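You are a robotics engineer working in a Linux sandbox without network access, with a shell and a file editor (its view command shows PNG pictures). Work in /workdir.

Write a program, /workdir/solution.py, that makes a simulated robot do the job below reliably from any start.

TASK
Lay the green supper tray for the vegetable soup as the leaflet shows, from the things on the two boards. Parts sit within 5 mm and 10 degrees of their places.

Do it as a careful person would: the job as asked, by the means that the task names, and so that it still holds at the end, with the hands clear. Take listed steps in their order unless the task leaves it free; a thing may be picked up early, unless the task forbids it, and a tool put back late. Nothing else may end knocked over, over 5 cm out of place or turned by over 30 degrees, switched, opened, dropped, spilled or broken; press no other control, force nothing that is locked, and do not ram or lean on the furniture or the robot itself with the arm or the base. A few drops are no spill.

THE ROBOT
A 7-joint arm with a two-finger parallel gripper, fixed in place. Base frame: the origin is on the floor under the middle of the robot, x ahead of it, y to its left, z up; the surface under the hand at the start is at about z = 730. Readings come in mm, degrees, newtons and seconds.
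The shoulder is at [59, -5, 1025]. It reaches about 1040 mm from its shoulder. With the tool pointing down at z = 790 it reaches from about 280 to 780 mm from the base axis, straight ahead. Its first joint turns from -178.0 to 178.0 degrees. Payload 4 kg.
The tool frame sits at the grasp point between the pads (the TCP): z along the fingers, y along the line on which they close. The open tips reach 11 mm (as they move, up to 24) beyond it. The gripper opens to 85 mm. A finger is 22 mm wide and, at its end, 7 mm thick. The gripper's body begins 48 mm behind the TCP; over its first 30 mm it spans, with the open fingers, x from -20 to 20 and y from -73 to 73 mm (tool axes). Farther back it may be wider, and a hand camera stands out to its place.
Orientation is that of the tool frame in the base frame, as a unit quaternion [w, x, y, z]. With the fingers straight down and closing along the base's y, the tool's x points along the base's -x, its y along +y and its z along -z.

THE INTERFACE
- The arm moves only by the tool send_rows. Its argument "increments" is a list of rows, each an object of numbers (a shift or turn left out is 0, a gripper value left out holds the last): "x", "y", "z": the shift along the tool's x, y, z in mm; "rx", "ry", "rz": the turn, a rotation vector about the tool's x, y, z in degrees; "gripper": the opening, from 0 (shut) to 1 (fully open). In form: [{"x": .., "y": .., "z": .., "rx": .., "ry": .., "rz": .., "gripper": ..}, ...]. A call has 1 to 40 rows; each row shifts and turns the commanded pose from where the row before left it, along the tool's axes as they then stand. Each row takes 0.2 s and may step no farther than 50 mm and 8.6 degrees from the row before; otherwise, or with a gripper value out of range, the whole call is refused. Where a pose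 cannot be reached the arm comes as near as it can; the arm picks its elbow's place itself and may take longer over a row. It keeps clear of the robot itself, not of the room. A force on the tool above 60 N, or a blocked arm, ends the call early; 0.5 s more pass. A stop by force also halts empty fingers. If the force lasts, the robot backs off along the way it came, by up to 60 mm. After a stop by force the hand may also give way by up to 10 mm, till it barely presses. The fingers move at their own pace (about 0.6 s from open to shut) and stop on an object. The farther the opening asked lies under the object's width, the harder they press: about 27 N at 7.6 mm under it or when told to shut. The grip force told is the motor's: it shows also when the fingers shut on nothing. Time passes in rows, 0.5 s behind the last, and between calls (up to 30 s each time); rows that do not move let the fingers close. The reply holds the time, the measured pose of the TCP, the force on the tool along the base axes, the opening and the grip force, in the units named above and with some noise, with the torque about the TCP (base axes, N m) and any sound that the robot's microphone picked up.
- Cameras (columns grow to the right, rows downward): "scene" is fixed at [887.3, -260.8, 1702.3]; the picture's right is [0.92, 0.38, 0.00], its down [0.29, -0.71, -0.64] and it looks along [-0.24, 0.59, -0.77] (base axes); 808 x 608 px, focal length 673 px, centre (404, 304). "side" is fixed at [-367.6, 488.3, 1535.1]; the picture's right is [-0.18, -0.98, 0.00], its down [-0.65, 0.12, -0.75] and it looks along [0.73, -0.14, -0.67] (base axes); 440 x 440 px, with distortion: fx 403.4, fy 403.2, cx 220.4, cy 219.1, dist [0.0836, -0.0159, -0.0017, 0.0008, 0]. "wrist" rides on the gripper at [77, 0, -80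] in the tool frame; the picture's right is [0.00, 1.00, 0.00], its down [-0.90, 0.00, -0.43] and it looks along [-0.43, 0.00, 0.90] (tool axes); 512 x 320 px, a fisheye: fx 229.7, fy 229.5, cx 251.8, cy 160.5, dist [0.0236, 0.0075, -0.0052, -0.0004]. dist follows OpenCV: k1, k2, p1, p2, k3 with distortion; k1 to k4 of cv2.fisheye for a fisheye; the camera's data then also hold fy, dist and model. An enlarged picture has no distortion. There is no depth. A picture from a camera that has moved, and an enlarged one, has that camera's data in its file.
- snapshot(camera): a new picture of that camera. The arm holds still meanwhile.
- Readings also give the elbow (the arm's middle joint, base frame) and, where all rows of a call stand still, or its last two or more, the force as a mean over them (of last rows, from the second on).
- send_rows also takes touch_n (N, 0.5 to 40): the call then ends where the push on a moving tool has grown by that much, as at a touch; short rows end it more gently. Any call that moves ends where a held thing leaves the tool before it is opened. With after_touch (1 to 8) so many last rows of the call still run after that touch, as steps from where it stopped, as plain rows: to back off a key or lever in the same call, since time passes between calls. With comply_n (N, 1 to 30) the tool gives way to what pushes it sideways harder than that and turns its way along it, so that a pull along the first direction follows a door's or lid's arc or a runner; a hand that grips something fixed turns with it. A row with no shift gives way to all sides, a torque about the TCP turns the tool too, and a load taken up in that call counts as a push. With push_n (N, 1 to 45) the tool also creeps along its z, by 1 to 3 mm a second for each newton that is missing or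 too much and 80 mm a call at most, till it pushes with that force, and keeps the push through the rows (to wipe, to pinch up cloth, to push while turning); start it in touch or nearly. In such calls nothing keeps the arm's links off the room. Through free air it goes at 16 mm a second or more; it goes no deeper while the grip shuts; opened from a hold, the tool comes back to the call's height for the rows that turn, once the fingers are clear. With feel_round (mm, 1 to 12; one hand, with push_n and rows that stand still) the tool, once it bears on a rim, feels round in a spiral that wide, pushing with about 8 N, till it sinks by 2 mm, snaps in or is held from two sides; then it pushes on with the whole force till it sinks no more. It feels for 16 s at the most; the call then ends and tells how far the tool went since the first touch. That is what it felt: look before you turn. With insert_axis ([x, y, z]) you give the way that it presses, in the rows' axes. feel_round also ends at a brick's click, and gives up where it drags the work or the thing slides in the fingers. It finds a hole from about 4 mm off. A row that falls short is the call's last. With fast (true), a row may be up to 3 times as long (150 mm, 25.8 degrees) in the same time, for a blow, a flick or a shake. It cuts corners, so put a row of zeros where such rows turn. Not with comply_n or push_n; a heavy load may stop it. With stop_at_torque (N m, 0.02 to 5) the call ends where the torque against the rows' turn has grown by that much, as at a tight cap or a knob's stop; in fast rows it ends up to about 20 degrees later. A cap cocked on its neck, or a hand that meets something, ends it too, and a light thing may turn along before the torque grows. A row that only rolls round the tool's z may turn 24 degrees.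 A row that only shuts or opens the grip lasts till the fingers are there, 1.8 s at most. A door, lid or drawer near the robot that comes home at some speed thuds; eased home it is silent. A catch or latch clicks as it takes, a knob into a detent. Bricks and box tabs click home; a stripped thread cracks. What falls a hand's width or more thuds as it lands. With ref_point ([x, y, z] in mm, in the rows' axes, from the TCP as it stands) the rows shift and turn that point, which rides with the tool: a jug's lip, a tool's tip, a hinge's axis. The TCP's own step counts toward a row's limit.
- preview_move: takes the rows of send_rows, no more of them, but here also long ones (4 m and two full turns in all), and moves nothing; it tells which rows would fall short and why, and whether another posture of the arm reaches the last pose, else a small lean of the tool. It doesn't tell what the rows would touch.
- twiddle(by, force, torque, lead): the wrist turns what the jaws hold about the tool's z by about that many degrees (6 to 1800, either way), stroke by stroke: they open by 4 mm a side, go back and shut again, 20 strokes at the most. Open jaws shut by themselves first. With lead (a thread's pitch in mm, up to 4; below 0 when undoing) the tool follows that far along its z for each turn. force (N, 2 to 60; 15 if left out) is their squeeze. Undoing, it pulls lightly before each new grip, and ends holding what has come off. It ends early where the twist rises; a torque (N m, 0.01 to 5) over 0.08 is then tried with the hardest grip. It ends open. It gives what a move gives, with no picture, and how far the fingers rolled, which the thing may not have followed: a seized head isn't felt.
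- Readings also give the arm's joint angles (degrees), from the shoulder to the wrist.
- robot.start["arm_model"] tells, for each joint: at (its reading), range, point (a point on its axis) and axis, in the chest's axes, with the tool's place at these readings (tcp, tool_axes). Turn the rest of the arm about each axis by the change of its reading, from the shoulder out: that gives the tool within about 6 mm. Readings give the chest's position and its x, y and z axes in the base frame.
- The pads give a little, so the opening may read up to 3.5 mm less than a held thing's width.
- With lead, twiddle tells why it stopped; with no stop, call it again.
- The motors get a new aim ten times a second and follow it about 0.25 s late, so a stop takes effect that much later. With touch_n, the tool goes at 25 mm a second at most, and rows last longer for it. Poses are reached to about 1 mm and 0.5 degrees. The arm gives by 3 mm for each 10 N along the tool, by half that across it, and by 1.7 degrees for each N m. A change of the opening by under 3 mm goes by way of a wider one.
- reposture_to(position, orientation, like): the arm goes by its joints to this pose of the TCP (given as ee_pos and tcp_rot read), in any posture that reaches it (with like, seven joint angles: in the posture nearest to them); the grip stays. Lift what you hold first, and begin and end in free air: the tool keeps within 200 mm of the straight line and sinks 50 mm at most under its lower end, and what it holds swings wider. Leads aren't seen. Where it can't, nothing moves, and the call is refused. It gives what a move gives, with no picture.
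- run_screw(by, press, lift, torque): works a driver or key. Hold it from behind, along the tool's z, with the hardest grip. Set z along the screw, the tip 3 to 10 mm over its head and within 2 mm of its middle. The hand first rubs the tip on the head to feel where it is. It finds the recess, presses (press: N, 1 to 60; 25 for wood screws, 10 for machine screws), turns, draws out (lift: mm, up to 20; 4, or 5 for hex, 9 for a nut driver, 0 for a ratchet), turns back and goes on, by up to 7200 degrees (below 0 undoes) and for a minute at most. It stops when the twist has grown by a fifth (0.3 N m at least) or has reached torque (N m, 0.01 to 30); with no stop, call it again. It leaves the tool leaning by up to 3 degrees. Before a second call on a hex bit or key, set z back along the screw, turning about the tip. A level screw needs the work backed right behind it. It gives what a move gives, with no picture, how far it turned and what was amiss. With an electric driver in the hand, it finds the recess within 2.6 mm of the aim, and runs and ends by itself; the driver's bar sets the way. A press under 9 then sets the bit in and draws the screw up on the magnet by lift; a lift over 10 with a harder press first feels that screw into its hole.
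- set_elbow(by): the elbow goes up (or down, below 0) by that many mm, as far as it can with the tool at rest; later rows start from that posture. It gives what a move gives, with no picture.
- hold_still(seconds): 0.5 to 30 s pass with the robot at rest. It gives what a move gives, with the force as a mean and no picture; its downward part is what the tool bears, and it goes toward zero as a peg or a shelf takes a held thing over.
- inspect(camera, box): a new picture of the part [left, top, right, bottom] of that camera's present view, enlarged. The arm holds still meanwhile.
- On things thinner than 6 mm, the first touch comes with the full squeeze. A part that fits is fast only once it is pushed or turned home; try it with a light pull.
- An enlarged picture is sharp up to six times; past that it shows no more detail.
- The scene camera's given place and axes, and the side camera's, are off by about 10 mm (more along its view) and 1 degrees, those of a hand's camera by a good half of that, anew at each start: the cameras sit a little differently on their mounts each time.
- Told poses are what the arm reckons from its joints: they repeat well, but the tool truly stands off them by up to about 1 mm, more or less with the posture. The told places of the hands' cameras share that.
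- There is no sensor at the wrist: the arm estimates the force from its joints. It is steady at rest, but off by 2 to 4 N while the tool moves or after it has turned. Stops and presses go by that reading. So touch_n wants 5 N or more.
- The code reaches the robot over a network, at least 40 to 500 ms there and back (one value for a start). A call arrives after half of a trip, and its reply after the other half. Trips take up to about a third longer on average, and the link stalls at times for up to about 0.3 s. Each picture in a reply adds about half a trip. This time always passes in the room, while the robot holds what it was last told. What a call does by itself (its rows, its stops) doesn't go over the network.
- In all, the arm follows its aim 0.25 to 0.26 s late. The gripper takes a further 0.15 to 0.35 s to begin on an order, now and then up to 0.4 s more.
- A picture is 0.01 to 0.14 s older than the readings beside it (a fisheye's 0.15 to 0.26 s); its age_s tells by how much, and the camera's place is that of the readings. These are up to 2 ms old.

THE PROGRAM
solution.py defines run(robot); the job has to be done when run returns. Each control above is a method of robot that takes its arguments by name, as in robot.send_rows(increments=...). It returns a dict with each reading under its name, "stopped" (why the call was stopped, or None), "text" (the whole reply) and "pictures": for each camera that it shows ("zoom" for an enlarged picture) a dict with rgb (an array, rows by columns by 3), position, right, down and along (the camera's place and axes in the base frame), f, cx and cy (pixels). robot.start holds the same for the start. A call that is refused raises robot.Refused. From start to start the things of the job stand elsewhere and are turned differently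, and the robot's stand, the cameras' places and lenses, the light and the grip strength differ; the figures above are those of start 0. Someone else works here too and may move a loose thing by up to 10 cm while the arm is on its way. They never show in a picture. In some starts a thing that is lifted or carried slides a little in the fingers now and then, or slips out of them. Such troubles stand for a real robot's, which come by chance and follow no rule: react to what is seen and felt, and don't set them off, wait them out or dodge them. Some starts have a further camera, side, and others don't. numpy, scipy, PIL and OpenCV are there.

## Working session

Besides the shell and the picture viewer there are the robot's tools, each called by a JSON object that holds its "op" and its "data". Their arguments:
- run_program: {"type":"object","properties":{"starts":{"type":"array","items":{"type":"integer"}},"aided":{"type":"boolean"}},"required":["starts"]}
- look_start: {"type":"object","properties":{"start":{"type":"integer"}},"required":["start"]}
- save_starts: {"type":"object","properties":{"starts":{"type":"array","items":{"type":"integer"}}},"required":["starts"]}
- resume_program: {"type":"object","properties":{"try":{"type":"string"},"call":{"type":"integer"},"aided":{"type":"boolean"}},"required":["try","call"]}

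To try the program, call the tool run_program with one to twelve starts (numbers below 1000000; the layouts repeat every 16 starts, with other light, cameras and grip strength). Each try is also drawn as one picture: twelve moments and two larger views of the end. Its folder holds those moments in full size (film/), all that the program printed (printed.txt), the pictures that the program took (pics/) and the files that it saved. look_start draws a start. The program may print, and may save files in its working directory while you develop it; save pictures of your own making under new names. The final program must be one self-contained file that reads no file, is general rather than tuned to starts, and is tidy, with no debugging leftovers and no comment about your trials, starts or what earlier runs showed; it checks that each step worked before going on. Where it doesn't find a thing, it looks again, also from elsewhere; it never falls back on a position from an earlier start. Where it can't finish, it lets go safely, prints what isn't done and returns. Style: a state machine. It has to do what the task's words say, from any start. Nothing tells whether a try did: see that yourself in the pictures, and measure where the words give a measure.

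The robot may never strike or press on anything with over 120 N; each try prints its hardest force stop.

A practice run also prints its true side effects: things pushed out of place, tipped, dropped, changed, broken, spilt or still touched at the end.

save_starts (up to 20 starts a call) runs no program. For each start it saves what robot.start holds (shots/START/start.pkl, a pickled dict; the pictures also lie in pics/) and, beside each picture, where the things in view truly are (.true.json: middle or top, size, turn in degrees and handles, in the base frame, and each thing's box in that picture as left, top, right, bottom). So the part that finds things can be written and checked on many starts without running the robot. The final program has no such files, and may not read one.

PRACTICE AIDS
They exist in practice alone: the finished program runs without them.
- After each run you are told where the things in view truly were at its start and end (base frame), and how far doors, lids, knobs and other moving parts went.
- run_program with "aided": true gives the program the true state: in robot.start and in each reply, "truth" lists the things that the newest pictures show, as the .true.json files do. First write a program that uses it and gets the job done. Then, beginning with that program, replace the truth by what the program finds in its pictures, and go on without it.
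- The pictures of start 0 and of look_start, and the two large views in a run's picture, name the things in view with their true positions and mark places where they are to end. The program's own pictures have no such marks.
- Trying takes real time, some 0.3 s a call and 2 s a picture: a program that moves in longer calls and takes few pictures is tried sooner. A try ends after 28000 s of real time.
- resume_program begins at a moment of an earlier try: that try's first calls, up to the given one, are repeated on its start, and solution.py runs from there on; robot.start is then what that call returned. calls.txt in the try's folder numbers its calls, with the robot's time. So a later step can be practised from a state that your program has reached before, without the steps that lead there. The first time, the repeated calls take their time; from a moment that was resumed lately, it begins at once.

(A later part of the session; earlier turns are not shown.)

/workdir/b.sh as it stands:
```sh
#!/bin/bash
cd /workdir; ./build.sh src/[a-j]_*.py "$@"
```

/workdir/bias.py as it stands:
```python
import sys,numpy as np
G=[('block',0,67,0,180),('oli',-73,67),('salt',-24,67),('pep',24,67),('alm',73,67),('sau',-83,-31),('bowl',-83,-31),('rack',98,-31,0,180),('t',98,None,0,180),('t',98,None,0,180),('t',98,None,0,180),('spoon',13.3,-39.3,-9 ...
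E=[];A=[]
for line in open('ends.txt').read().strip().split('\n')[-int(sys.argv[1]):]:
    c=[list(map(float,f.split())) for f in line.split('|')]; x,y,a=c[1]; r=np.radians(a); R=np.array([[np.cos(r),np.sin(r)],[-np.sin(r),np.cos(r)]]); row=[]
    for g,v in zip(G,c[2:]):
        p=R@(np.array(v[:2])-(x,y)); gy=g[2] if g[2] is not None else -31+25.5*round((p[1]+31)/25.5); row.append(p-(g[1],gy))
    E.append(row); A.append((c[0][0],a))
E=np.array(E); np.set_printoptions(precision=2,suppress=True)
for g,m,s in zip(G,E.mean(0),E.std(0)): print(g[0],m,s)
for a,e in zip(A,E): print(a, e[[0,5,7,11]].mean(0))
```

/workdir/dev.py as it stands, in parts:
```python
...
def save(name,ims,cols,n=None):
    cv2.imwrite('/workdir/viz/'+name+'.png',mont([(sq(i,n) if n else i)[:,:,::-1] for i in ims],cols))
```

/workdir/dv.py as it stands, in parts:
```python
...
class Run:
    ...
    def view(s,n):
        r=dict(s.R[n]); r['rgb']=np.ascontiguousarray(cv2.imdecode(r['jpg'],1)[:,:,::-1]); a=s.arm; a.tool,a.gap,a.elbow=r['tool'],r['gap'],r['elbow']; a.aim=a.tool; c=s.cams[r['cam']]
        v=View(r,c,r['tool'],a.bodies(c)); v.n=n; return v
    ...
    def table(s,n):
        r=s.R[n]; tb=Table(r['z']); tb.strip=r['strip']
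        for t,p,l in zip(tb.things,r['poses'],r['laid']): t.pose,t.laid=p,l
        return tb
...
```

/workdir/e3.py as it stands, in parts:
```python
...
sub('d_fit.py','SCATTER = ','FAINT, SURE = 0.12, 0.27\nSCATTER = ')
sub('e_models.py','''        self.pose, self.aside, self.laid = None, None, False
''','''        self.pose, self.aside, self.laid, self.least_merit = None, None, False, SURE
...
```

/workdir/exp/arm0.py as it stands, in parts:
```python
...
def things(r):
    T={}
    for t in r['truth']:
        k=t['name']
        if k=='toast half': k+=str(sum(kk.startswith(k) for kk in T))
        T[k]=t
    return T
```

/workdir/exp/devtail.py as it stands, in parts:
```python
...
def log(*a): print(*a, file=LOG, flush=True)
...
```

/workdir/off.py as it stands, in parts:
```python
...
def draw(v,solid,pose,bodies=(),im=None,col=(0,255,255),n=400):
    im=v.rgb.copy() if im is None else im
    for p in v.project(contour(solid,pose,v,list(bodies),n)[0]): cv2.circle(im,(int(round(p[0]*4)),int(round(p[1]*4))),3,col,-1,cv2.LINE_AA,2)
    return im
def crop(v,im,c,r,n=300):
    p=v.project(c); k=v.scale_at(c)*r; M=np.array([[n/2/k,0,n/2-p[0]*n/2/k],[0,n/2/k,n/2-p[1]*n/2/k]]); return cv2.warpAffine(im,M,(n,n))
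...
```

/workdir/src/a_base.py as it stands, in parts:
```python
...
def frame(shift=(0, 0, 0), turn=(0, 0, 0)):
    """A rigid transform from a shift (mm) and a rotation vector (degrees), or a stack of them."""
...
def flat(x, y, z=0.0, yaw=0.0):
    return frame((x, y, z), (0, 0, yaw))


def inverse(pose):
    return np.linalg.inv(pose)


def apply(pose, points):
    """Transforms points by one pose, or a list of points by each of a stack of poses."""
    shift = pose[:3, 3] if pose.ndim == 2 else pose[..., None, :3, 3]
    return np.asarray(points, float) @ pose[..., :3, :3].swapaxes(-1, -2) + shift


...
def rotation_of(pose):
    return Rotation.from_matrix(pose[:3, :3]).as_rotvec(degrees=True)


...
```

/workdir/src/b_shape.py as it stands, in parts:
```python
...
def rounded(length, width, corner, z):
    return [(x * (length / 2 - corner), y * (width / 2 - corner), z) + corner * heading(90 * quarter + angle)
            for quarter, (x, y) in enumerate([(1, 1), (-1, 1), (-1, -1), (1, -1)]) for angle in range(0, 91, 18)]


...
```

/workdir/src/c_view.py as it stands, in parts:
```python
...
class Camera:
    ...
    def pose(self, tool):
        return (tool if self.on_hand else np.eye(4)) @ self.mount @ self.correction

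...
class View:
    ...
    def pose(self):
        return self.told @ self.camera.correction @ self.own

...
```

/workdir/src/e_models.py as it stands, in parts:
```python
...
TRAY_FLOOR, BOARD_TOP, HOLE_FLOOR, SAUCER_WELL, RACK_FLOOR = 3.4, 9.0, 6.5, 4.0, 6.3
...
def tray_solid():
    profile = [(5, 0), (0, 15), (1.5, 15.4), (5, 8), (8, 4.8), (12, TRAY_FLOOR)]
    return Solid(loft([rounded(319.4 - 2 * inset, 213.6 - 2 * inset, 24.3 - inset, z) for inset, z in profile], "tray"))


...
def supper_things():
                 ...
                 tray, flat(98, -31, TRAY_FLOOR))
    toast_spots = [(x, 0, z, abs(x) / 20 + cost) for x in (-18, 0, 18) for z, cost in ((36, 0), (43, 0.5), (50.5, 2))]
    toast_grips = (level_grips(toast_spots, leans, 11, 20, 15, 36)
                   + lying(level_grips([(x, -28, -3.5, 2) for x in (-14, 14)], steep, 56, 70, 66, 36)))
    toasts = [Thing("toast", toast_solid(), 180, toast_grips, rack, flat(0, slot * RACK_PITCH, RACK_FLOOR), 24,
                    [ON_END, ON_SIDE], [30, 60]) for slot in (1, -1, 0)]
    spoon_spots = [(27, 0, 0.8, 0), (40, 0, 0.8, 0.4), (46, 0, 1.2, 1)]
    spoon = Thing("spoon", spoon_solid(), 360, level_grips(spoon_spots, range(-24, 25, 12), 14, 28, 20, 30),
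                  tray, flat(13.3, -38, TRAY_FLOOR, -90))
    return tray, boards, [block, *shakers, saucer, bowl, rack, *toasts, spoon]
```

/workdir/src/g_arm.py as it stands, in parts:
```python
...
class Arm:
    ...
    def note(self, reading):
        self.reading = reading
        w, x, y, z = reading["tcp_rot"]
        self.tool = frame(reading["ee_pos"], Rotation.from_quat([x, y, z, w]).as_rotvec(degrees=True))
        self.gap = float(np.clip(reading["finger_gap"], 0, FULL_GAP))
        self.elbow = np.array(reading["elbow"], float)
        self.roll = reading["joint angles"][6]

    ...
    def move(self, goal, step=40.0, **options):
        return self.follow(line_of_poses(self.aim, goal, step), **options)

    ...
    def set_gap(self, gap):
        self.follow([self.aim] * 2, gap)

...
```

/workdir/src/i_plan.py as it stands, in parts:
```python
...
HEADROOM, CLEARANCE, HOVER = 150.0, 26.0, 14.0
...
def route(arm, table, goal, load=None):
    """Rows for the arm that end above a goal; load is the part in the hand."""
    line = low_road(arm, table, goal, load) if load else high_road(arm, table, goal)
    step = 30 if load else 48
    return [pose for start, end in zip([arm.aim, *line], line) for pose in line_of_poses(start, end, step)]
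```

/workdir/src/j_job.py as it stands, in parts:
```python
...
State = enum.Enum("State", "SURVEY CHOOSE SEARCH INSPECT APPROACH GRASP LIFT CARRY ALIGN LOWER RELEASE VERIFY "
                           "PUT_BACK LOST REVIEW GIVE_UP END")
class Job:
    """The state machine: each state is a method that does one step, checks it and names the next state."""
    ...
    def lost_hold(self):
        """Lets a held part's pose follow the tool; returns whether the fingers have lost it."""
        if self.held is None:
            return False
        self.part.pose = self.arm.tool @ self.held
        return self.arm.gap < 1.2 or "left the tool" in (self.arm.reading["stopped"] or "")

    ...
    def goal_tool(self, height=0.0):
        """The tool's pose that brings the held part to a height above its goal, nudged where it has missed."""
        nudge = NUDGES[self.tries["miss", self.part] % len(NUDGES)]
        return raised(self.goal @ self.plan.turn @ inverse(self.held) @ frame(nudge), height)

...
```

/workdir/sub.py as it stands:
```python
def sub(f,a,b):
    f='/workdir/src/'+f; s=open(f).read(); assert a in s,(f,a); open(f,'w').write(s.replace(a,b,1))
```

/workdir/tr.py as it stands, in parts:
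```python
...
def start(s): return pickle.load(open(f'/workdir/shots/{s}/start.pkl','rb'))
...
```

```bash
cd /workdir && python3 - <<'EOF'
from sub import sub
sub('e_models.py', """[(5, 0), (0, 15), (1.5, 15.4), (5, 8), (8, 4.8), (12, TRAY_FLOOR)]""", """[(6, 0), (0, 14.6), (2, 15), (5, 8), (8, 4.8), (12, TRAY_FLOOR)]""")
sub('e_models.py', """rounded(319.4 - 2 * inset, 213.6 - 2 * inset, 24.3 - inset, z)""", """rounded(320 - 2 * inset, 215 - 2 * inset, 25 - inset, z)""")
sub('e_models.py', """flat(13.3, -38, TRAY_FLOOR, -90)""", """flat(13.3, -39, TRAY_FLOOR, -90)""")
EOF
cat > exp/drop2.py <<'EOF'

# ======== practice: lets go of some parts while they move
DROPS = None
_carry = Job.carry
def carry(s):
    global DROPS
    if DROPS is None:
        rng = np.random.default_rng(int(s.robot.start['pictures']['scene']['rgb'].sum()) % 100000)
        w = np.array([1, 2, 2, 2, 2, 1, 1, 1, 1, 1, 1, 1.5]); DROPS = {int(k): rng.uniform(.15, .9) for k in rng.choice(12, 4, replace=False, p=w / w.sum())}
    k = s.table.things.index(s.part) - 3
    if k not in DROPS: return _carry(s)
    share = DROPS.pop(k); poses = route(s.arm, s.table, s.goal_tool(s.part.sunk + HOVER), s.part); n = max(int(share * len(poses)) - 2, 1)
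    line = [s.arm.aim] + poses[:n + 2]; rows = []
    for i, (a, b) in enumerate(zip(line, line[1:])):
        c = inverse(a) @ b; rows.append(dict(zip(('x', 'y', 'z', 'rx', 'ry', 'rz'), map(float, [*c[:3, 3], *rotation_of(c)])), gripper=0 if i < n else min((s.plan.grip.opening + 6) / 85, 1)))
    s.arm.note(s.robot.send_rows(increments=rows[:40])); s.arm.aim = s.arm.tool.copy(); s.lost_hold()
    log('DROP', s.part.name, round(share, 2), apply(inverse(s.table.strip), s.part.pose[:3, 3])); print('drop', s.part.name, round(share, 2), end='; ')
    s.arm.move(s.arm.aim @ frame((0, 0, -70))); s.arm.set_gap(0)
    return State.LOST
Job.carry = carry
_give_up = Job.give_up
def give_up(s):
    _give_up(s); p = s.sought or s.part; print('gave up', s.trouble); log('SKIP', s.trouble)
    if p not in s.table.parts or s.tries['skip',] > 3: return State.END
    s.tries['skip',] += 1; s.sought = None
    for q in [p] + [q for q in s.table.parts if q.support is p]: s.table.parts.remove(q)
    return State.CHOOSE
Job.give_up = give_up
EOF
./b.sh exp/devtail.py exp/drop2.py
```

```text
1887 solution.py
```

{"op": "run_program", "data": {"starts": [101,102,103,104,105,106,107,108], "aided": true}}

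```text
start 101: the program ran to its end; ended at 1055 s after 652 calls; force stops 0; side effects: none; picture: runs/021_start101/film.png
truly, at the start (base frame, mm): green supper tray middle [363.0, 311.0, 738.0], turned -43.0 degrees; cruet block middle [622.0, 141.0, 752.0], turned -46.0 degrees; olive oil cruet middle [674.0, 339.0, 788.0], turned -43.0 degrees; salt pot middle [719.0, 281.0, 760.0], turned 149.0 degrees; pepper pot middle [739.0, 213.0, 760.0], turned 164.0 degrees; almond oil cruet middle [498.0, 162.0, 797.0], turned 122.0 degrees; yellow saucer middle [146.0, 684.0, 749.0], turned 120.0 degrees; yellow bowl middle [258.0, 574.0, 766.0], turned -66.0 degrees; toast rack middle [144.0, 476.0, 754.0], turned 45.0 degrees; toast half middle [583.0, -41.0, 768.0], turned -46.0 degrees; toast half middle [609.0, -15.0, 768.0], turned -46.0 degrees; toast half middle [634.0, 10.0, 768.0], turned -46.0 degrees; yellow spoon middle [50.0, 567.0, 750.0], turned -45.0 degrees; beech board middle [139.0, 577.0, 734.0], turned -45.0 degrees; soup spoon middle [496.0, 557.0, 768.0], turned -48.0 degrees; soup bowl middle [477.0, 575.0, 758.0], turned -45.0 degrees
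truly, at the end (base frame, mm): green supper tray middle [363.0, 311.0, 738.0], turned -43.0 degrees; cruet block middle [410.0, 360.0, 747.0], turned -43.0 degrees; olive oil cruet middle [356.0, 410.0, 798.0], turned 11.0 degrees; salt pot middle [393.0, 376.0, 770.0], turned -10.0 degrees; pepper pot middle [427.0, 343.0, 770.0], turned -131.0 degrees; almond oil cruet middle [463.0, 310.0, 798.0], turned 122.0 degrees; yellow saucer middle [282.0, 346.0, 744.0], turned 154.0 degrees; yellow bowl middle [282.0, 346.0, 765.0], turned -71.0 degrees; toast rack middle [413.0, 222.0, 749.0], turned -44.0 degrees; toast half middle [431.0, 240.0, 769.0], turned -44.0 degrees; toast half middle [395.0, 205.0, 769.0], turned -44.0 degrees; toast half middle [411.0, 222.0, 769.0], turned -43.0 degrees; yellow spoon middle [348.0, 275.0, 745.0], turned -134.0 degrees; bread plate middle [587.0, 467.0, 749.0], turned -45.0 degrees; bread slice middle [604.0, 472.0, 769.0]; soup spoon middle [496.0, 557.0, 768.0], turned -48.0 degrees
drop salt pot 0.87; drop almond oil cruet 0.61; drop toast 0.39; drop spoon 0.44; The tray is laid.
real 1435 {'survey': 1, 'inspect': 21, 'grasp': 21, 'release': 16, 'lost': 4, 'search': 4, 'review': 1}

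start 102: the program ran to its end; ended at 760 s after 567 calls; force stops 0; side effects: none; picture: runs/021_start102/film.png
truly, at the start (base frame, mm): green supper tray middle [482.0, 279.0, 738.0], turned -43.0 degrees; cruet block middle [745.0, 122.0, 752.0], turned -45.0 degrees; olive oil cruet middle [793.0, 302.0, 788.0], turned 5.0 degrees; salt pot middle [634.0, 65.0, 769.0], turned 15.0 degrees; pepper pot middle [611.0, -20.0, 760.0], turned -15.0 degrees; almond oil cruet middle [839.0, -86.0, 788.0], turned 46.0 degrees; yellow saucer middle [206.0, 658.0, 749.0], turned -32.0 degrees; yellow bowl middle [405.0, 603.0, 757.0], turned -165.0 degrees; toast rack middle [219.0, 418.0, 754.0], turned 136.0 degrees; toast half middle [708.0, -60.0, 768.0], turned -45.0 degrees; toast half middle [734.0, -35.0, 768.0], turned -45.0 degrees; toast half middle [759.0, -10.0, 768.0], turned -45.0 degrees; yellow spoon middle [150.0, 515.0, 750.0], turned -52.0 degrees; beech board middle [713.0, 55.0, 742.0], turned -45.0 degrees
truly, at the end (base frame, mm): green supper tray middle [482.0, 279.0, 738.0], turned -43.0 degrees; cruet block middle [530.0, 330.0, 747.0], turned -43.0 degrees; olive oil cruet middle [478.0, 380.0, 798.0], turned 86.0 degrees; salt pot middle [512.0, 346.0, 770.0], turned 46.0 degrees; pepper pot middle [547.0, 312.0, 770.0], turned 25.0 degrees; almond oil cruet middle [583.0, 281.0, 798.0], turned -135.0 degrees; yellow saucer middle [400.0, 312.0, 744.0], turned -20.0 degrees; yellow bowl middle [399.0, 313.0, 765.0], turned 156.0 degrees; toast rack middle [533.0, 190.0, 749.0], turned 137.0 degrees; toast half middle [616.0, 154.0, 770.0], turned 119.0 degrees; toast half middle [534.0, 189.0, 769.0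], turned -43.0 degrees; toast half middle [514.0, 171.0, 769.0], turned -43.0 degrees; yellow spoon middle [466.0, 243.0, 745.0], turned -133.0 degrees; bread slice middle [710.0, 438.0, 769.0]; bread plate middle [693.0, 432.0, 749.0], turned -45.0 degrees; bread slice middle [686.0, 470.0, 760.0]
drop olive oil cruet 0.48; drop almond oil cruet 0.88; drop toast 0.4; gave up the toast could not be put in its place
drop toast 0.77; The tray is laid.
real 1156 {'survey': 1, 'inspect': 24, 'grasp': 16, 'release': 12, 'lost': 4, 'search': 4, 'review': 1}

start 103: the program ran to its end; ended at 1043 s after 576 calls; force stops 0; side effects: none; picture: runs/021_start103/film.png
truly, at the start (base frame, mm): green supper tray middle [512.0, 234.0, 738.0], turned -45.0 degrees; cruet block middle [850.0, 93.0, 750.0], turned 148.0 degrees; olive oil cruet middle [701.0, 48.0, 797.0], turned 92.0 degrees; salt pot middle [621.0, -47.0, 761.0], turned 82.0 degrees; pepper pot middle [810.0, 251.0, 760.0], turned -122.0 degrees; almond oil cruet middle [643.0, 26.0, 797.0], turned -133.0 degrees; yellow saucer middle [194.0, 643.0, 746.0], turned 124.0 degrees; yellow bowl middle [370.0, 487.0, 766.0], turned -34.0 degrees; toast rack middle [310.0, 397.0, 754.0], turned 56.0 degrees; toast half middle [746.0, -100.0, 768.0], turned -45.0 degrees; toast half middle [771.0, -74.0, 768.0], turned -45.0 degrees; toast half middle [797.0, -49.0, 768.0], turned -45.0 degrees; yellow spoon middle [200.0, 468.0, 750.0], turned -34.0 degrees; beech board middle [751.0, 16.0, 742.0], turned -45.0 degrees
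truly, at the end (base frame, mm): green supper tray middle [513.0, 234.0, 738.0], turned -45.0 degrees; cruet block middle [560.0, 283.0, 747.0], turned 135.0 degrees; olive oil cruet middle [509.0, 335.0, 798.0], turned 133.0 degrees; salt pot middle [543.0, 301.0, 770.0], turned 115.0 degrees; pepper pot middle [577.0, 264.0, 770.0], turned -71.0 degrees; almond oil cruet middle [613.0, 230.0, 798.0], turned -113.0 degrees; yellow saucer middle [432.0, 270.0, 744.0], turned 134.0 degrees; yellow bowl middle [432.0, 270.0, 765.0], turned -57.0 degrees; toast rack middle [561.0, 143.0, 749.0], turned 135.0 degrees; toast half middle [542.0, 125.0, 769.0], turned -45.0 degrees; toast half middle [561.0, 143.0, 769.0], turned -45.0 degrees; toast half middle [577.0, 161.0, 769.0], turned -44.0 degrees; yellow spoon middle [396.0, 380.0, 741.0], turned -131.0 degrees; soup spoon middle [638.0, 486.0, 768.0], turned -48.0 degrees; bread slice middle [746.0, 402.0, 769.0]; bread plate middle [728.0, 397.0, 749.0], turned -45.0 degrees
drop almond oil cruet 0.3; drop saucer 0.56; drop toast 0.58; drop spoon 0.77; gave up the spoon could not be put in its place
The tray is laid.
real 1292 {'survey': 1, 'inspect': 23, 'grasp': 20, 'release': 11, 'lost': 5, 'search': 7, 'review': 1}

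start 104: the program ran to its end; ended at 1024 s after 659 calls; force stops 0; side effects: none; picture: runs/021_start104/film.png
truly, at the start (base frame, mm): green supper tray middle [420.0, 305.0, 738.0], turned -45.0 degrees; cruet block middle [731.0, 205.0, 743.0], turned -27.0 degrees; olive oil cruet middle [540.0, 17.0, 797.0], turned -2.0 degrees; salt pot middle [626.0, 156.0, 769.0], turned 83.0 degrees; pepper pot middle [605.0, -94.0, 760.0], turned -19.0 degrees; almond oil cruet middle [624.0, 66.0, 797.0], turned -90.0 degrees; yellow saucer middle [155.0, 627.0, 749.0], turned 153.0 degrees; yellow bowl middle [243.0, 501.0, 766.0], turned -42.0 degrees; toast rack middle [178.0, 379.0, 754.0], turned -12.0 degrees; toast half middle [640.0, -64.0, 768.0], turned -45.0 degrees; toast half middle [665.0, -39.0, 768.0], turned -45.0 degrees; toast half middle [691.0, -13.0, 768.0], turned -45.0 degrees; yellow spoon middle [72.0, 507.0, 750.0], turned -42.0 degrees; soup spoon middle [532.0, 521.0, 768.0], turned -48.0 degrees; bread plate middle [622.0, 432.0, 749.0], turned -45.0 degrees; soup bowl middle [512.0, 540.0, 758.0], turned -45.0 degrees
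truly, at the end (base frame, mm): green supper tray middle [420.0, 305.0, 738.0], turned -45.0 degrees; cruet block middle [469.0, 354.0, 747.0], turned -45.0 degrees; olive oil cruet middle [417.0, 405.0, 798.0], turned 49.0 degrees; salt pot middle [452.0, 371.0, 770.0], turned 112.0 degrees; pepper pot middle [486.0, 336.0, 770.0], turned 31.0 degrees; almond oil cruet middle [522.0, 303.0, 798.0], turned -61.0 degrees; yellow saucer middle [340.0, 343.0, 744.0], turned 113.0 degrees; yellow bowl middle [340.0, 344.0, 765.0], turned -64.0 degrees; toast rack middle [468.0, 214.0, 749.0], turned -45.0 degrees; toast half middle [484.0, 233.0, 769.0], turned -45.0 degrees; toast half middle [468.0, 214.0, 769.0], turned -45.0 degrees; toast half middle [448.0, 197.0, 769.0], turned -45.0 degrees; yellow spoon middle [403.0, 269.0, 745.0], turned -135.0 degrees; bread slice middle [640.0, 437.0, 769.0]; bread plate middle [622.0, 432.0, 749.0], turned -45.0 degrees; soup spoon middle [532.0, 521.0, 768.0], turned -48.0 degrees
drop cruet block 0.83; drop olive oil cruet 0.37; drop toast rack 0.19; drop toast 0.64; The tray is laid.
real 1261 {'survey': 1, 'inspect': 19, 'grasp': 18, 'lost': 4, 'search': 6, 'release': 13, 'put_back': 1, 'review': 1}

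start 105: the program ran to its end; ended at 732 s after 568 calls; force stops 0; side effects: none; picture: runs/021_start105/film.png
truly, at the start (base frame, mm): green supper tray middle [465.0, 286.0, 738.0], turned -50.0 degrees; cruet block middle [739.0, 113.0, 752.0], turned -38.0 degrees; olive oil cruet middle [762.0, 266.0, 788.0], turned -101.0 degrees; salt pot middle [601.0, 53.0, 769.0], turned -33.0 degrees; pepper pot middle [850.0, 29.0, 769.0], turned -112.0 degrees; almond oil cruet middle [636.0, -19.0, 797.0], turned 0.0 degrees; yellow saucer middle [205.0, 682.0, 748.0], turned -41.0 degrees; yellow bowl middle [340.0, 548.0, 766.0], turned 177.0 degrees; toast rack middle [218.0, 396.0, 754.0], turned 120.0 degrees; toast half middle [724.0, -73.0, 768.0], turned -38.0 degrees; toast half middle [746.0, -44.0, 768.0], turned -38.0 degrees; toast half middle [768.0, -16.0, 768.0], turned -38.0 degrees; yellow spoon middle [127.0, 510.0, 750.0], turned -41.0 degrees; beech board middle [215.0, 526.0, 734.0], turned -41.0 degrees
truly, at the end (base frame, mm): green supper tray middle [464.0, 286.0, 738.0], turned -50.0 degrees; cruet block middle [516.0, 329.0, 747.0], turned -50.0 degrees; olive oil cruet middle [468.0, 386.0, 798.0], turned -67.0 degrees; salt pot middle [501.0, 348.0, 770.0], turned -5.0 degrees; pepper pot middle [531.0, 310.0, 770.0], turned -48.0 degrees; almond oil cruet middle [563.0, 273.0, 798.0], turned 28.0 degrees; yellow saucer middle [387.0, 331.0, 744.0], turned -28.0 degrees; yellow bowl middle [388.0, 331.0, 765.0], turned 151.0 degrees; toast rack middle [503.0, 191.0, 749.0], turned 129.0 degrees; toast half middle [501.0, 192.0, 769.0], turned -50.0 degrees; toast half middle [482.0, 174.0,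 769.0], turned -51.0 degrees; toast half middle [521.0, 209.0, 769.0], turned -51.0 degrees; yellow spoon middle [444.0, 253.0, 745.0], turned -141.0 degrees; bread slice middle [710.0, 438.0, 769.0]; bread plate middle [693.0, 432.0, 749.0], turned -45.0 degrees; soup spoon middle [603.0, 522.0, 768.0], turned -48.0 degrees
drop salt pot 0.19; drop almond oil cruet 0.34; drop toast 0.9; drop spoon 0.36; The tray is laid.
real 1086 {'survey': 1, 'inspect': 17, 'grasp': 17, 'release': 13, 'lost': 4, 'search': 4, 'review': 1}

start 106: the program ran to its end; ended at 1041 s after 675 calls; force stops 0; side effects: none; picture: runs/021_start106/film.png
truly, at the start (base frame, mm): green supper tray middle [484.0, -46.0, 738.0], turned -89.0 degrees; cruet block middle [628.0, -343.0, 750.0], turned -139.0 degrees; olive oil cruet middle [487.0, -260.0, 797.0], turned -90.0 degrees; salt pot middle [426.0, -555.0, 760.0], turned -5.0 degrees; pepper pot middle [353.0, -297.0, 761.0], turned 152.0 degrees; almond oil cruet middle [568.0, -468.0, 797.0], turned 48.0 degrees; yellow saucer middle [620.0, 368.0, 746.0], turned 77.0 degrees; yellow bowl middle [472.0, 200.0, 766.0], turned 164.0 degrees; toast rack middle [500.0, 380.0, 754.0], turned -173.0 degrees; toast half middle [407.0, -448.0, 768.0], turned -90.0 degrees; toast half middle [443.0, -448.0, 768.0], turned -90.0 degrees; toast half middle [479.0, -448.0, 768.0], turned -90.0 degrees; yellow spoon middle [432.0, 344.0, 750.0], turned -86.0 degrees; beech board middle [506.0, 293.0, 734.0], turned -86.0 degrees; soup spoon middle [745.0, 42.0, 768.0], turned -93.0 degrees; soup bowl middle [744.0, 69.0, 758.0], turned -90.0 degrees
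truly, at the end (base frame, mm): green supper tray middle [484.0, -46.0, 738.0], turned -89.0 degrees; cruet block middle [553.0, -44.0, 747.0], turned -89.0 degrees; olive oil cruet middle [552.0, 29.0, 798.0], turned -65.0 degrees; salt pot middle [552.0, -20.0, 770.0], turned 47.0 degrees; pepper pot middle [553.0, -69.0, 770.0], turned -164.0 degrees; almond oil cruet middle [554.0, -117.0, 798.0], turned 83.0 degrees; yellow saucer middle [451.0, 36.0, 744.0], turned 90.0 degrees; yellow bowl middle [452.0, 37.0, 765.0], turned 137.0 degrees; toast rack middle [456.0, -145.0, 749.0], turned 91.0 degrees; toast half middle [431.0, -146.0, 769.0], turned -89.0 degrees; toast half middle [481.0, -143.0, 769.0], turned -88.0 degrees; toast half middle [455.0, -145.0, 769.0], turned -89.0 degrees; yellow spoon middle [447.0, -61.0, 745.0], turned -179.0 degrees; bread slice middle [761.0, -93.0, 769.0]; bread plate middle [745.0, -85.0, 749.0], turned -90.0 degrees; bread slice middle [768.0, -53.0, 760.0]
drop olive oil cruet 0.32; drop almond oil cruet 0.62; drop toast 0.42; drop toast 0.82; The tray is laid.
real 1346 {'survey': 1, 'inspect': 21, 'grasp': 21, 'release': 14, 'lost': 4, 'search': 6, 'put_back': 3, 'review': 1}

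start 107: the program ran to its end; ended at 636 s after 448 calls; force stops 0; side effects: none; picture: runs/021_start107/film.png
truly, at the start (base frame, mm): green supper tray middle [438.0, 386.0, 738.0], turned -45.0 degrees; cruet block middle [666.0, 259.0, 752.0], turned 57.0 degrees; olive oil cruet middle [722.0, -39.0, 788.0], turned -112.0 degrees; salt pot middle [549.0, 182.0, 769.0], turned -45.0 degrees; pepper pot middle [821.0, 138.0, 769.0], turned -106.0 degrees; almond oil cruet middle [730.0, 202.0, 797.0], turned 136.0 degrees; yellow saucer middle [162.0, 765.0, 749.0], turned 150.0 degrees; yellow bowl middle [318.0, 656.0, 766.0], turned 3.0 degrees; toast rack middle [231.0, 493.0, 754.0], turned -22.0 degrees; toast half middle [675.0, 42.0, 768.0], turned -45.0 degrees; toast half middle [701.0, 67.0, 768.0], turned -45.0 degrees; toast half middle [726.0, 93.0, 768.0], turned -45.0 degrees; yellow spoon middle [115.0, 602.0, 750.0], turned -39.0 degrees; beech board middle [203.0, 622.0, 734.0], turned -39.0 degrees
truly, at the end (base frame, mm): green supper tray middle [438.0, 386.0, 738.0], turned -45.0 degrees; cruet block middle [488.0, 434.0, 747.0], turned 135.0 degrees; olive oil cruet middle [436.0, 485.0, 798.0], turned -53.0 degrees; salt pot middle [471.0, 451.0, 770.0], turned -18.0 degrees; pepper pot middle [505.0, 416.0, 770.0], turned -56.0 degrees; almond oil cruet middle [540.0, 382.0, 798.0], turned 154.0 degrees; yellow saucer middle [359.0, 423.0, 744.0], turned 160.0 degrees; yellow bowl middle [359.0, 423.0, 765.0], turned -36.0 degrees; toast rack middle [283.0, 455.0, 764.0], turned -16.0 degrees; toast half middle [675.0, 42.0, 768.0], turned -45.0 degrees; toast half middle [701.0, 67.0, 768.0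], turned -45.0 degrees; toast half middle [726.0, 93.0, 768.0], turned -45.0 degrees; yellow spoon middle [422.0, 350.0, 745.0], turned -135.0 degrees; bread plate middle [657.0, 538.0, 749.0], turned -45.0 degrees; bread slice middle [675.0, 544.0, 769.0]; soup spoon middle [567.0, 628.0, 768.0], turned -48.0 degrees
drop cruet block 0.79; drop almond oil cruet 0.31; drop toast rack 0.37; gave up the toast rack was not found within reach
The tray is laid.
real 933 {'survey': 1, 'inspect': 17, 'grasp': 12, 'lost': 3, 'search': 8, 'release': 9, 'review': 1}

start 108: the program ran to its end; ended at 907 s after 756 calls; force stops 0; side effects: none; picture: runs/021_start108/film.png
truly, at the start (base frame, mm): green supper tray middle [474.0, 269.0, 738.0], turned -48.0 degrees; cruet block middle [806.0, 156.0, 750.0], turned -145.0 degrees; olive oil cruet middle [753.0, 274.0, 788.0], turned -157.0 degrees; salt pot middle [668.0, -96.0, 760.0], turned -6.0 degrees; pepper pot middle [630.0, 108.0, 769.0], turned 117.0 degrees; almond oil cruet middle [759.0, -170.0, 788.0], turned 179.0 degrees; yellow saucer middle [166.0, 637.0, 749.0], turned -76.0 degrees; yellow bowl middle [413.0, 601.0, 757.0], turned 59.0 degrees; toast rack middle [283.0, 434.0, 754.0], turned -60.0 degrees; toast half middle [711.0, -64.0, 768.0], turned -45.0 degrees; toast half middle [736.0, -39.0, 768.0], turned -45.0 degrees; toast half middle [762.0, -13.0, 768.0], turned -45.0 degrees; yellow spoon middle [146.0, 497.0, 750.0], turned -38.0 degrees; beech board middle [233.0, 518.0, 734.0], turned -38.0 degrees
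truly, at the end (base frame, mm): green supper tray middle [474.0, 269.0, 738.0], turned -48.0 degrees; cruet block middle [527.0, 314.0, 747.0], turned -48.0 degrees; olive oil cruet middle [477.0, 367.0, 798.0], turned -177.0 degrees; salt pot middle [511.0, 332.0, 770.0], turned 40.0 degrees; pepper pot middle [542.0, 296.0, 770.0], turned 133.0 degrees; almond oil cruet middle [575.0, 259.0, 798.0], turned -155.0 degrees; yellow saucer middle [397.0, 310.0, 744.0], turned -60.0 degrees; yellow bowl middle [396.0, 310.0, 765.0], turned 18.0 degrees; toast rack middle [518.0, 174.0, 749.0], turned -48.0 degrees; toast half middle [518.0, 175.0, 769.0], turned -48.0 degrees; toast half middle [499.0, 157.0, 769.0], turned -48.0 degrees; toast half middle [535.0, 193.0, 769.0], turned -48.0 degrees; yellow spoon middle [455.0, 235.0, 745.0], turned -138.0 degrees; bread slice middle [713.0, 423.0, 768.0]; bread plate middle [696.0, 421.0, 748.0], turned -47.0 degrees; bread slice middle [692.0, 458.0, 759.0]
drop olive oil cruet 0.29; drop toast 0.28; drop toast 0.85; drop spoon 0.8; The tray is laid.
real 1402 {'survey': 1, 'inspect': 22, 'grasp': 20, 'release': 16, 'lost': 4, 'search': 5, 'review': 1}
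```

```bash
cd /workdir; f(){ awk -v a="$2" -v n="$3" '/^DROP/{k++} k>=a && /=> |^DROP|SKIP|  search |stopped/{print NR": "$0; if(++c>=n) exit}' runs/021_start$1/log.txt | grep -v "choose INS\|lost SE" | cut -c1-190; }; echo 102; f 102 3 22; echo 103; f 103 4 34; echo 107; f 107 3 16
python3 - <<'EOF'
from dv import *
ims=[]
for s,k,st in ((102,3+10,'inspect'),(103,3+11,'inspect'),(107,3+7,'search')):
    r=Run(f'021_start{s}'); L=open(r.d+'/log.txt').read().split('\n'); i=next(i for i,l in enumerate(L) if l.startswith('SKIP'))
    ns=[int(l.split()[1]) for l in L[:i] if l.startswith('    pic') and 'wrist' in l]; 
    ns=[n for n in ns if r.R[n]['state']==st][-3:] if s!=107 else [n for n in ns if r.R[n]['state']==st][-10:-7]
    for n in ns:
        v=r.view(n); tb=r.table(n); t=tb.things[r.R[n]['part']]; c={102:(616,154,760),103:(396,380,741),107:(283,455,755)}[s]
        ims.append(crop(v,draw(v,t.solid,t.pose,n=120),np.array(c,float),100,340))
save('t',ims,3,340)
EOF
```

```text
102
909: DROP toast 0.4 [320.3 -24.4  92.5]
924:       search toast sup 0.33 fill 0.50 seen 5.0 [186.8   3.1  41.4] tilt 8
933:   => search CHOOSE cpu 1.5  
943:       search toast sup 0.25 fill 0.55 seen 3.0 [187.3   2.   37.6] tilt 0
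951:   => inspect APPROACH cpu 1.9 cost 0.1 lean 9 strain 0.0 at [182.9   1.9  14.2] tilt 9 grip [ 0.  0. 36.] TRUE err [0.5 0.8 2.7] yaw 0.4 tilt 171
957:   => approach INSPECT cpu 0.1  TRUE err [0.5 0.8 2.7] yaw 0.4 tilt 171
965:       search toast sup 0.27 fill 0.55 seen 3.0 [183.9   2.4  43.5] tilt 1
973:   => inspect APPROACH cpu 1.9 cost 0.1 lean 8 strain 0.0 at [182.2   1.3  16.2] tilt 8 grip [ 0.  0. 36.] TRUE err [-0.7  1.1  4.7] yaw 0.6 tilt 171
979:   => approach INSPECT cpu 0.1  TRUE err [-0.7  1.1  4.7] yaw 0.6 tilt 171
987:       search toast sup 0.24 fill 0.54 seen 3.0 [183.2   2.5  37.8] tilt 0
995:   => inspect APPROACH cpu 1.9 cost 0.1 lean 8 strain 0.0 at [182.2   1.4  16.5] tilt 8 grip [ 0.  0. 36.] TRUE err [-0.7  1.3  5.1] yaw 0.7 tilt 171
1001:   => approach INSPECT cpu 0.1  TRUE err [-0.7  1.3  5.1] yaw 0.7 tilt 171
1009:       search toast sup 0.32 fill 0.52 seen 3.0 [188.4   2.1  40.8] tilt 7
1017:   => inspect APPROACH cpu 1.9 cost 0.1 lean 8 strain 0.0 at [181.8   1.5  16.4] tilt 8 grip [ 0.  0. 36.] TRUE err [-0.9  1.6  4.9] yaw 0.6 tilt 171
1023:   => approach INSPECT cpu 0.1  TRUE err [-0.9  1.6  4.9] yaw 0.6 tilt 171
1031:       search toast sup 0.24 fill 0.54 seen 3.0 [183.7   2.1  37.8] tilt 0
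1039:   => inspect APPROACH cpu 1.8 cost 0.1 lean 8 strain 0.0 at [181.7   1.4  16.5] tilt 8 grip [ 0.  0. 36.] TRUE err [-1.   1.6  5. ] yaw 0.6 tilt 171
1045:   => approach INSPECT cpu 0.1  TRUE err [-1.   1.6  5. ] yaw 0.6 tilt 171
1053:       search toast sup 0.30 fill 0.50 seen 3.0 [186.7   2.6  42.9] tilt 7
1061:   => inspect APPROACH cpu 1.7 cost 0.1 lean 8 strain 0.0 at [182.1   1.5  16.6] tilt 8 grip [ 0.  0. 36.] TRUE err [-0.7  1.4  5.1] yaw 0.6 tilt 171
103
1195: DROP spoon 0.77 [-115.8   -1.3  110.6]
1210:       search spoon sup 0.78 fill 0.78 seen 3.9 [-178.5    4.2   13.4] tilt 0
1218:   => search CHOOSE cpu 2.0  
1235:   => inspect APPROACH cpu 13.7 cost 23.3 lean 24 strain 0.0 at [-179.     5.8    0.2] tilt 0 grip [27.   0.   5.3] ASIDE [-391.3  -35.1    8.3] 0 TRUE err [-0.3 -0.3  2.5] yaw 0.4 tilt
1243:   => approach GRASP cpu 0.2  TRUE err [-0.4 -0.6  2.8] yaw 0.4 tilt 23
1246:     f 6 t860.5 z 35 err [1.6 0.8 6.9] [ 0.1 -0.1  0. ] F [0.2, -2.2, 0.8] gap 27.6 j [11 -8 78  7] {'touch_n': 8} stopped in row 6: the force on the tool changed by as much as was aske
1249:   => grasp INSPECT cpu 0.0  
1264:   => inspect APPROACH cpu 13.2 cost 26.3 lean 24 strain 0.0 at [-178.5    5.8    0.2] tilt 0 grip [27.   0.   5.3] ASIDE [-391.3  -35.1    8.3] 0 TRUE err [ 0.  -0.8  2.5] yaw 0.4 tilt
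1272:   => approach GRASP cpu 0.2  TRUE err [-0.3 -1.   2.7] yaw 0.3 tilt 23
1275:     f 7 t890.6 z 35 err [1.6 2.4 6.9] [-0.1 -0.  -0.1] F [1.5, -0.9, 0.8] gap 28.1 j [10 -7 78  6] {'touch_n': 8} stopped in row 7: the force on the tool changed by as much as was aske
1278:   => grasp INSPECT cpu 0.0  
1293:   => inspect APPROACH cpu 13.5 cost 27.9 lean 0 strain 0.2 at [-178.8    5.5    0.2] tilt 0 grip [27.   0.   0.8] ASIDE [-391.3  -35.1    8.3] 0 TRUE err [-0.4 -0.8  2.5] yaw 0.5 tilt 
1301:   => approach GRASP cpu 0.2  TRUE err [-0.6 -0.7  2.7] yaw 0.5 tilt 23
1304:     f 6 t920.6 z 34 err [0.2 0.6 8.2] [-0.1 -0.  -0. ] F [-0.7, -0.8, 1.6] gap 28.1 j [ 7 -8 37  8] {'touch_n': 8} stopped in row 6: the force on the tool changed by as much as was ask
1307:   => grasp INSPECT cpu 0.0  
1322:   => inspect APPROACH cpu 13.5 cost 29.2 lean 24 strain 0.0 at [-178.9    5.9    0.2] tilt 0 grip [27.   0.   5.3] ASIDE [-391.3  -35.1    8.3] 0 TRUE err [-0.1 -0.4  2.5] yaw 0.5 tilt
1330:   => approach GRASP cpu 0.2  TRUE err [-0.3 -0.7  2.7] yaw 0.4 tilt 23
1333:     f 6 t951.2 z 35 err [0.9 1.9 7. ] [ 0.  -0.2  0.2] F [1.4, -3.3, 1.2] gap 28.1 j [ 8 -6 78  5] {'touch_n': 8} stopped in row 6: the force on the tool changed by as much as was aske
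1336:   => grasp INSPECT cpu 0.0  
1351:   => inspect SEARCH cpu 13.5  TRUE err [-0.3 -0.6  2.5] yaw 0.5 tilt 23
1361:       search spoon sup 0.76 fill 0.75 seen 3.9 [-178.7    4.1   13.5] tilt 0
1369:   => search CHOOSE cpu 1.5  
1386:   => inspect SEARCH cpu 13.4  TRUE err [-0.1 -0.4  2.5] yaw 0.4 tilt 23
1396:       search spoon sup 0.77 fill 0.76 seen 3.9 [-178.1    4.1   13.3] tilt 0
1404:   => search CHOOSE cpu 1.5  
1408:   => inspect GIVE_UP cpu 0.0  TRUE err [-0.1 -1.2  2.3] yaw 0.4 tilt 23
1411:   => give_up END cpu 0.0  
1412: SKIP the spoon could not be put in its place
1414:   => choose REVIEW cpu 0.0  
1438:       search toast rack sup 0.36 fill 0.39 seen 1.2 [107.3 -42.   18.6] tilt 0
107
768: DROP toast rack 0.37 [-122.7  -61.    88.7]
783:       search toast rack sup 0.56 fill 0.80 seen 4.5 [-159.   -63.4   33.9] tilt 14
796:   => search CHOOSE cpu 2.0  
814:   => inspect APPROACH cpu 1.4 cost 0.1 lean 10 strain 0.0 at [-71.8 -25.8   7.6] tilt 0 grip [-44.6  16.2  36. ] TRUE err [ 0.4 -0.2 -1.8] yaw -0.0 tilt 0
822:   => approach GRASP cpu 0.2  TRUE err [-0.2 -0.2 -1.8] yaw -0.0 tilt 0
827:   => grasp LIFT cpu 0.0  
835:   => lift CARRY cpu 0.3 hold change [-0.7  0.1 -2. ] [-1.   0.4  0.1] support  TRUE err [-0.9 -1.4 -1.7] yaw -0.0 tilt 1
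838:   => carry ALIGN cpu 0.0  
850:   => align ALIGN cpu 0.5 hold change [-0.5  0.2 -1.6] [-0.9  0.1  0. ] support TRUE err [-1.1 -0.3 -3.5] yaw 0.0 tilt 0 TRUE err [-0.4 -0.9 -1.1] yaw 0.0 tilt 0
861:   => align LOWER cpu 0.5 hold change [-0.7  0.1 -1.7] [-1.   0.1  0. ] support TRUE err [-0.9 -0.6 -3.4] yaw 0.0 tilt 0 TRUE err [-0.8 -0.4 -1.6] yaw 0.0 tilt 0
863:     f 7 t446.6 z 65 err [0.6 0.5 6.7] [0.  0.  0.2] F [-1.0, 0.5, 0.8] gap 4.3 j [ 25 -14  59 -27] {'touch_n': 6} stopped in row 7: the force on the tool changed by as much as was aske 
864:   => lower RELEASE cpu 0.0  
868:   => release VERIFY cpu 0.0  
885:   => verify CHOOSE cpu 0.7 offset [0.5 0.4] [ 0.1 -0.2  0.4] TRUE err [ 0.4 -1.  -1.8] yaw 0.0 tilt 0
```

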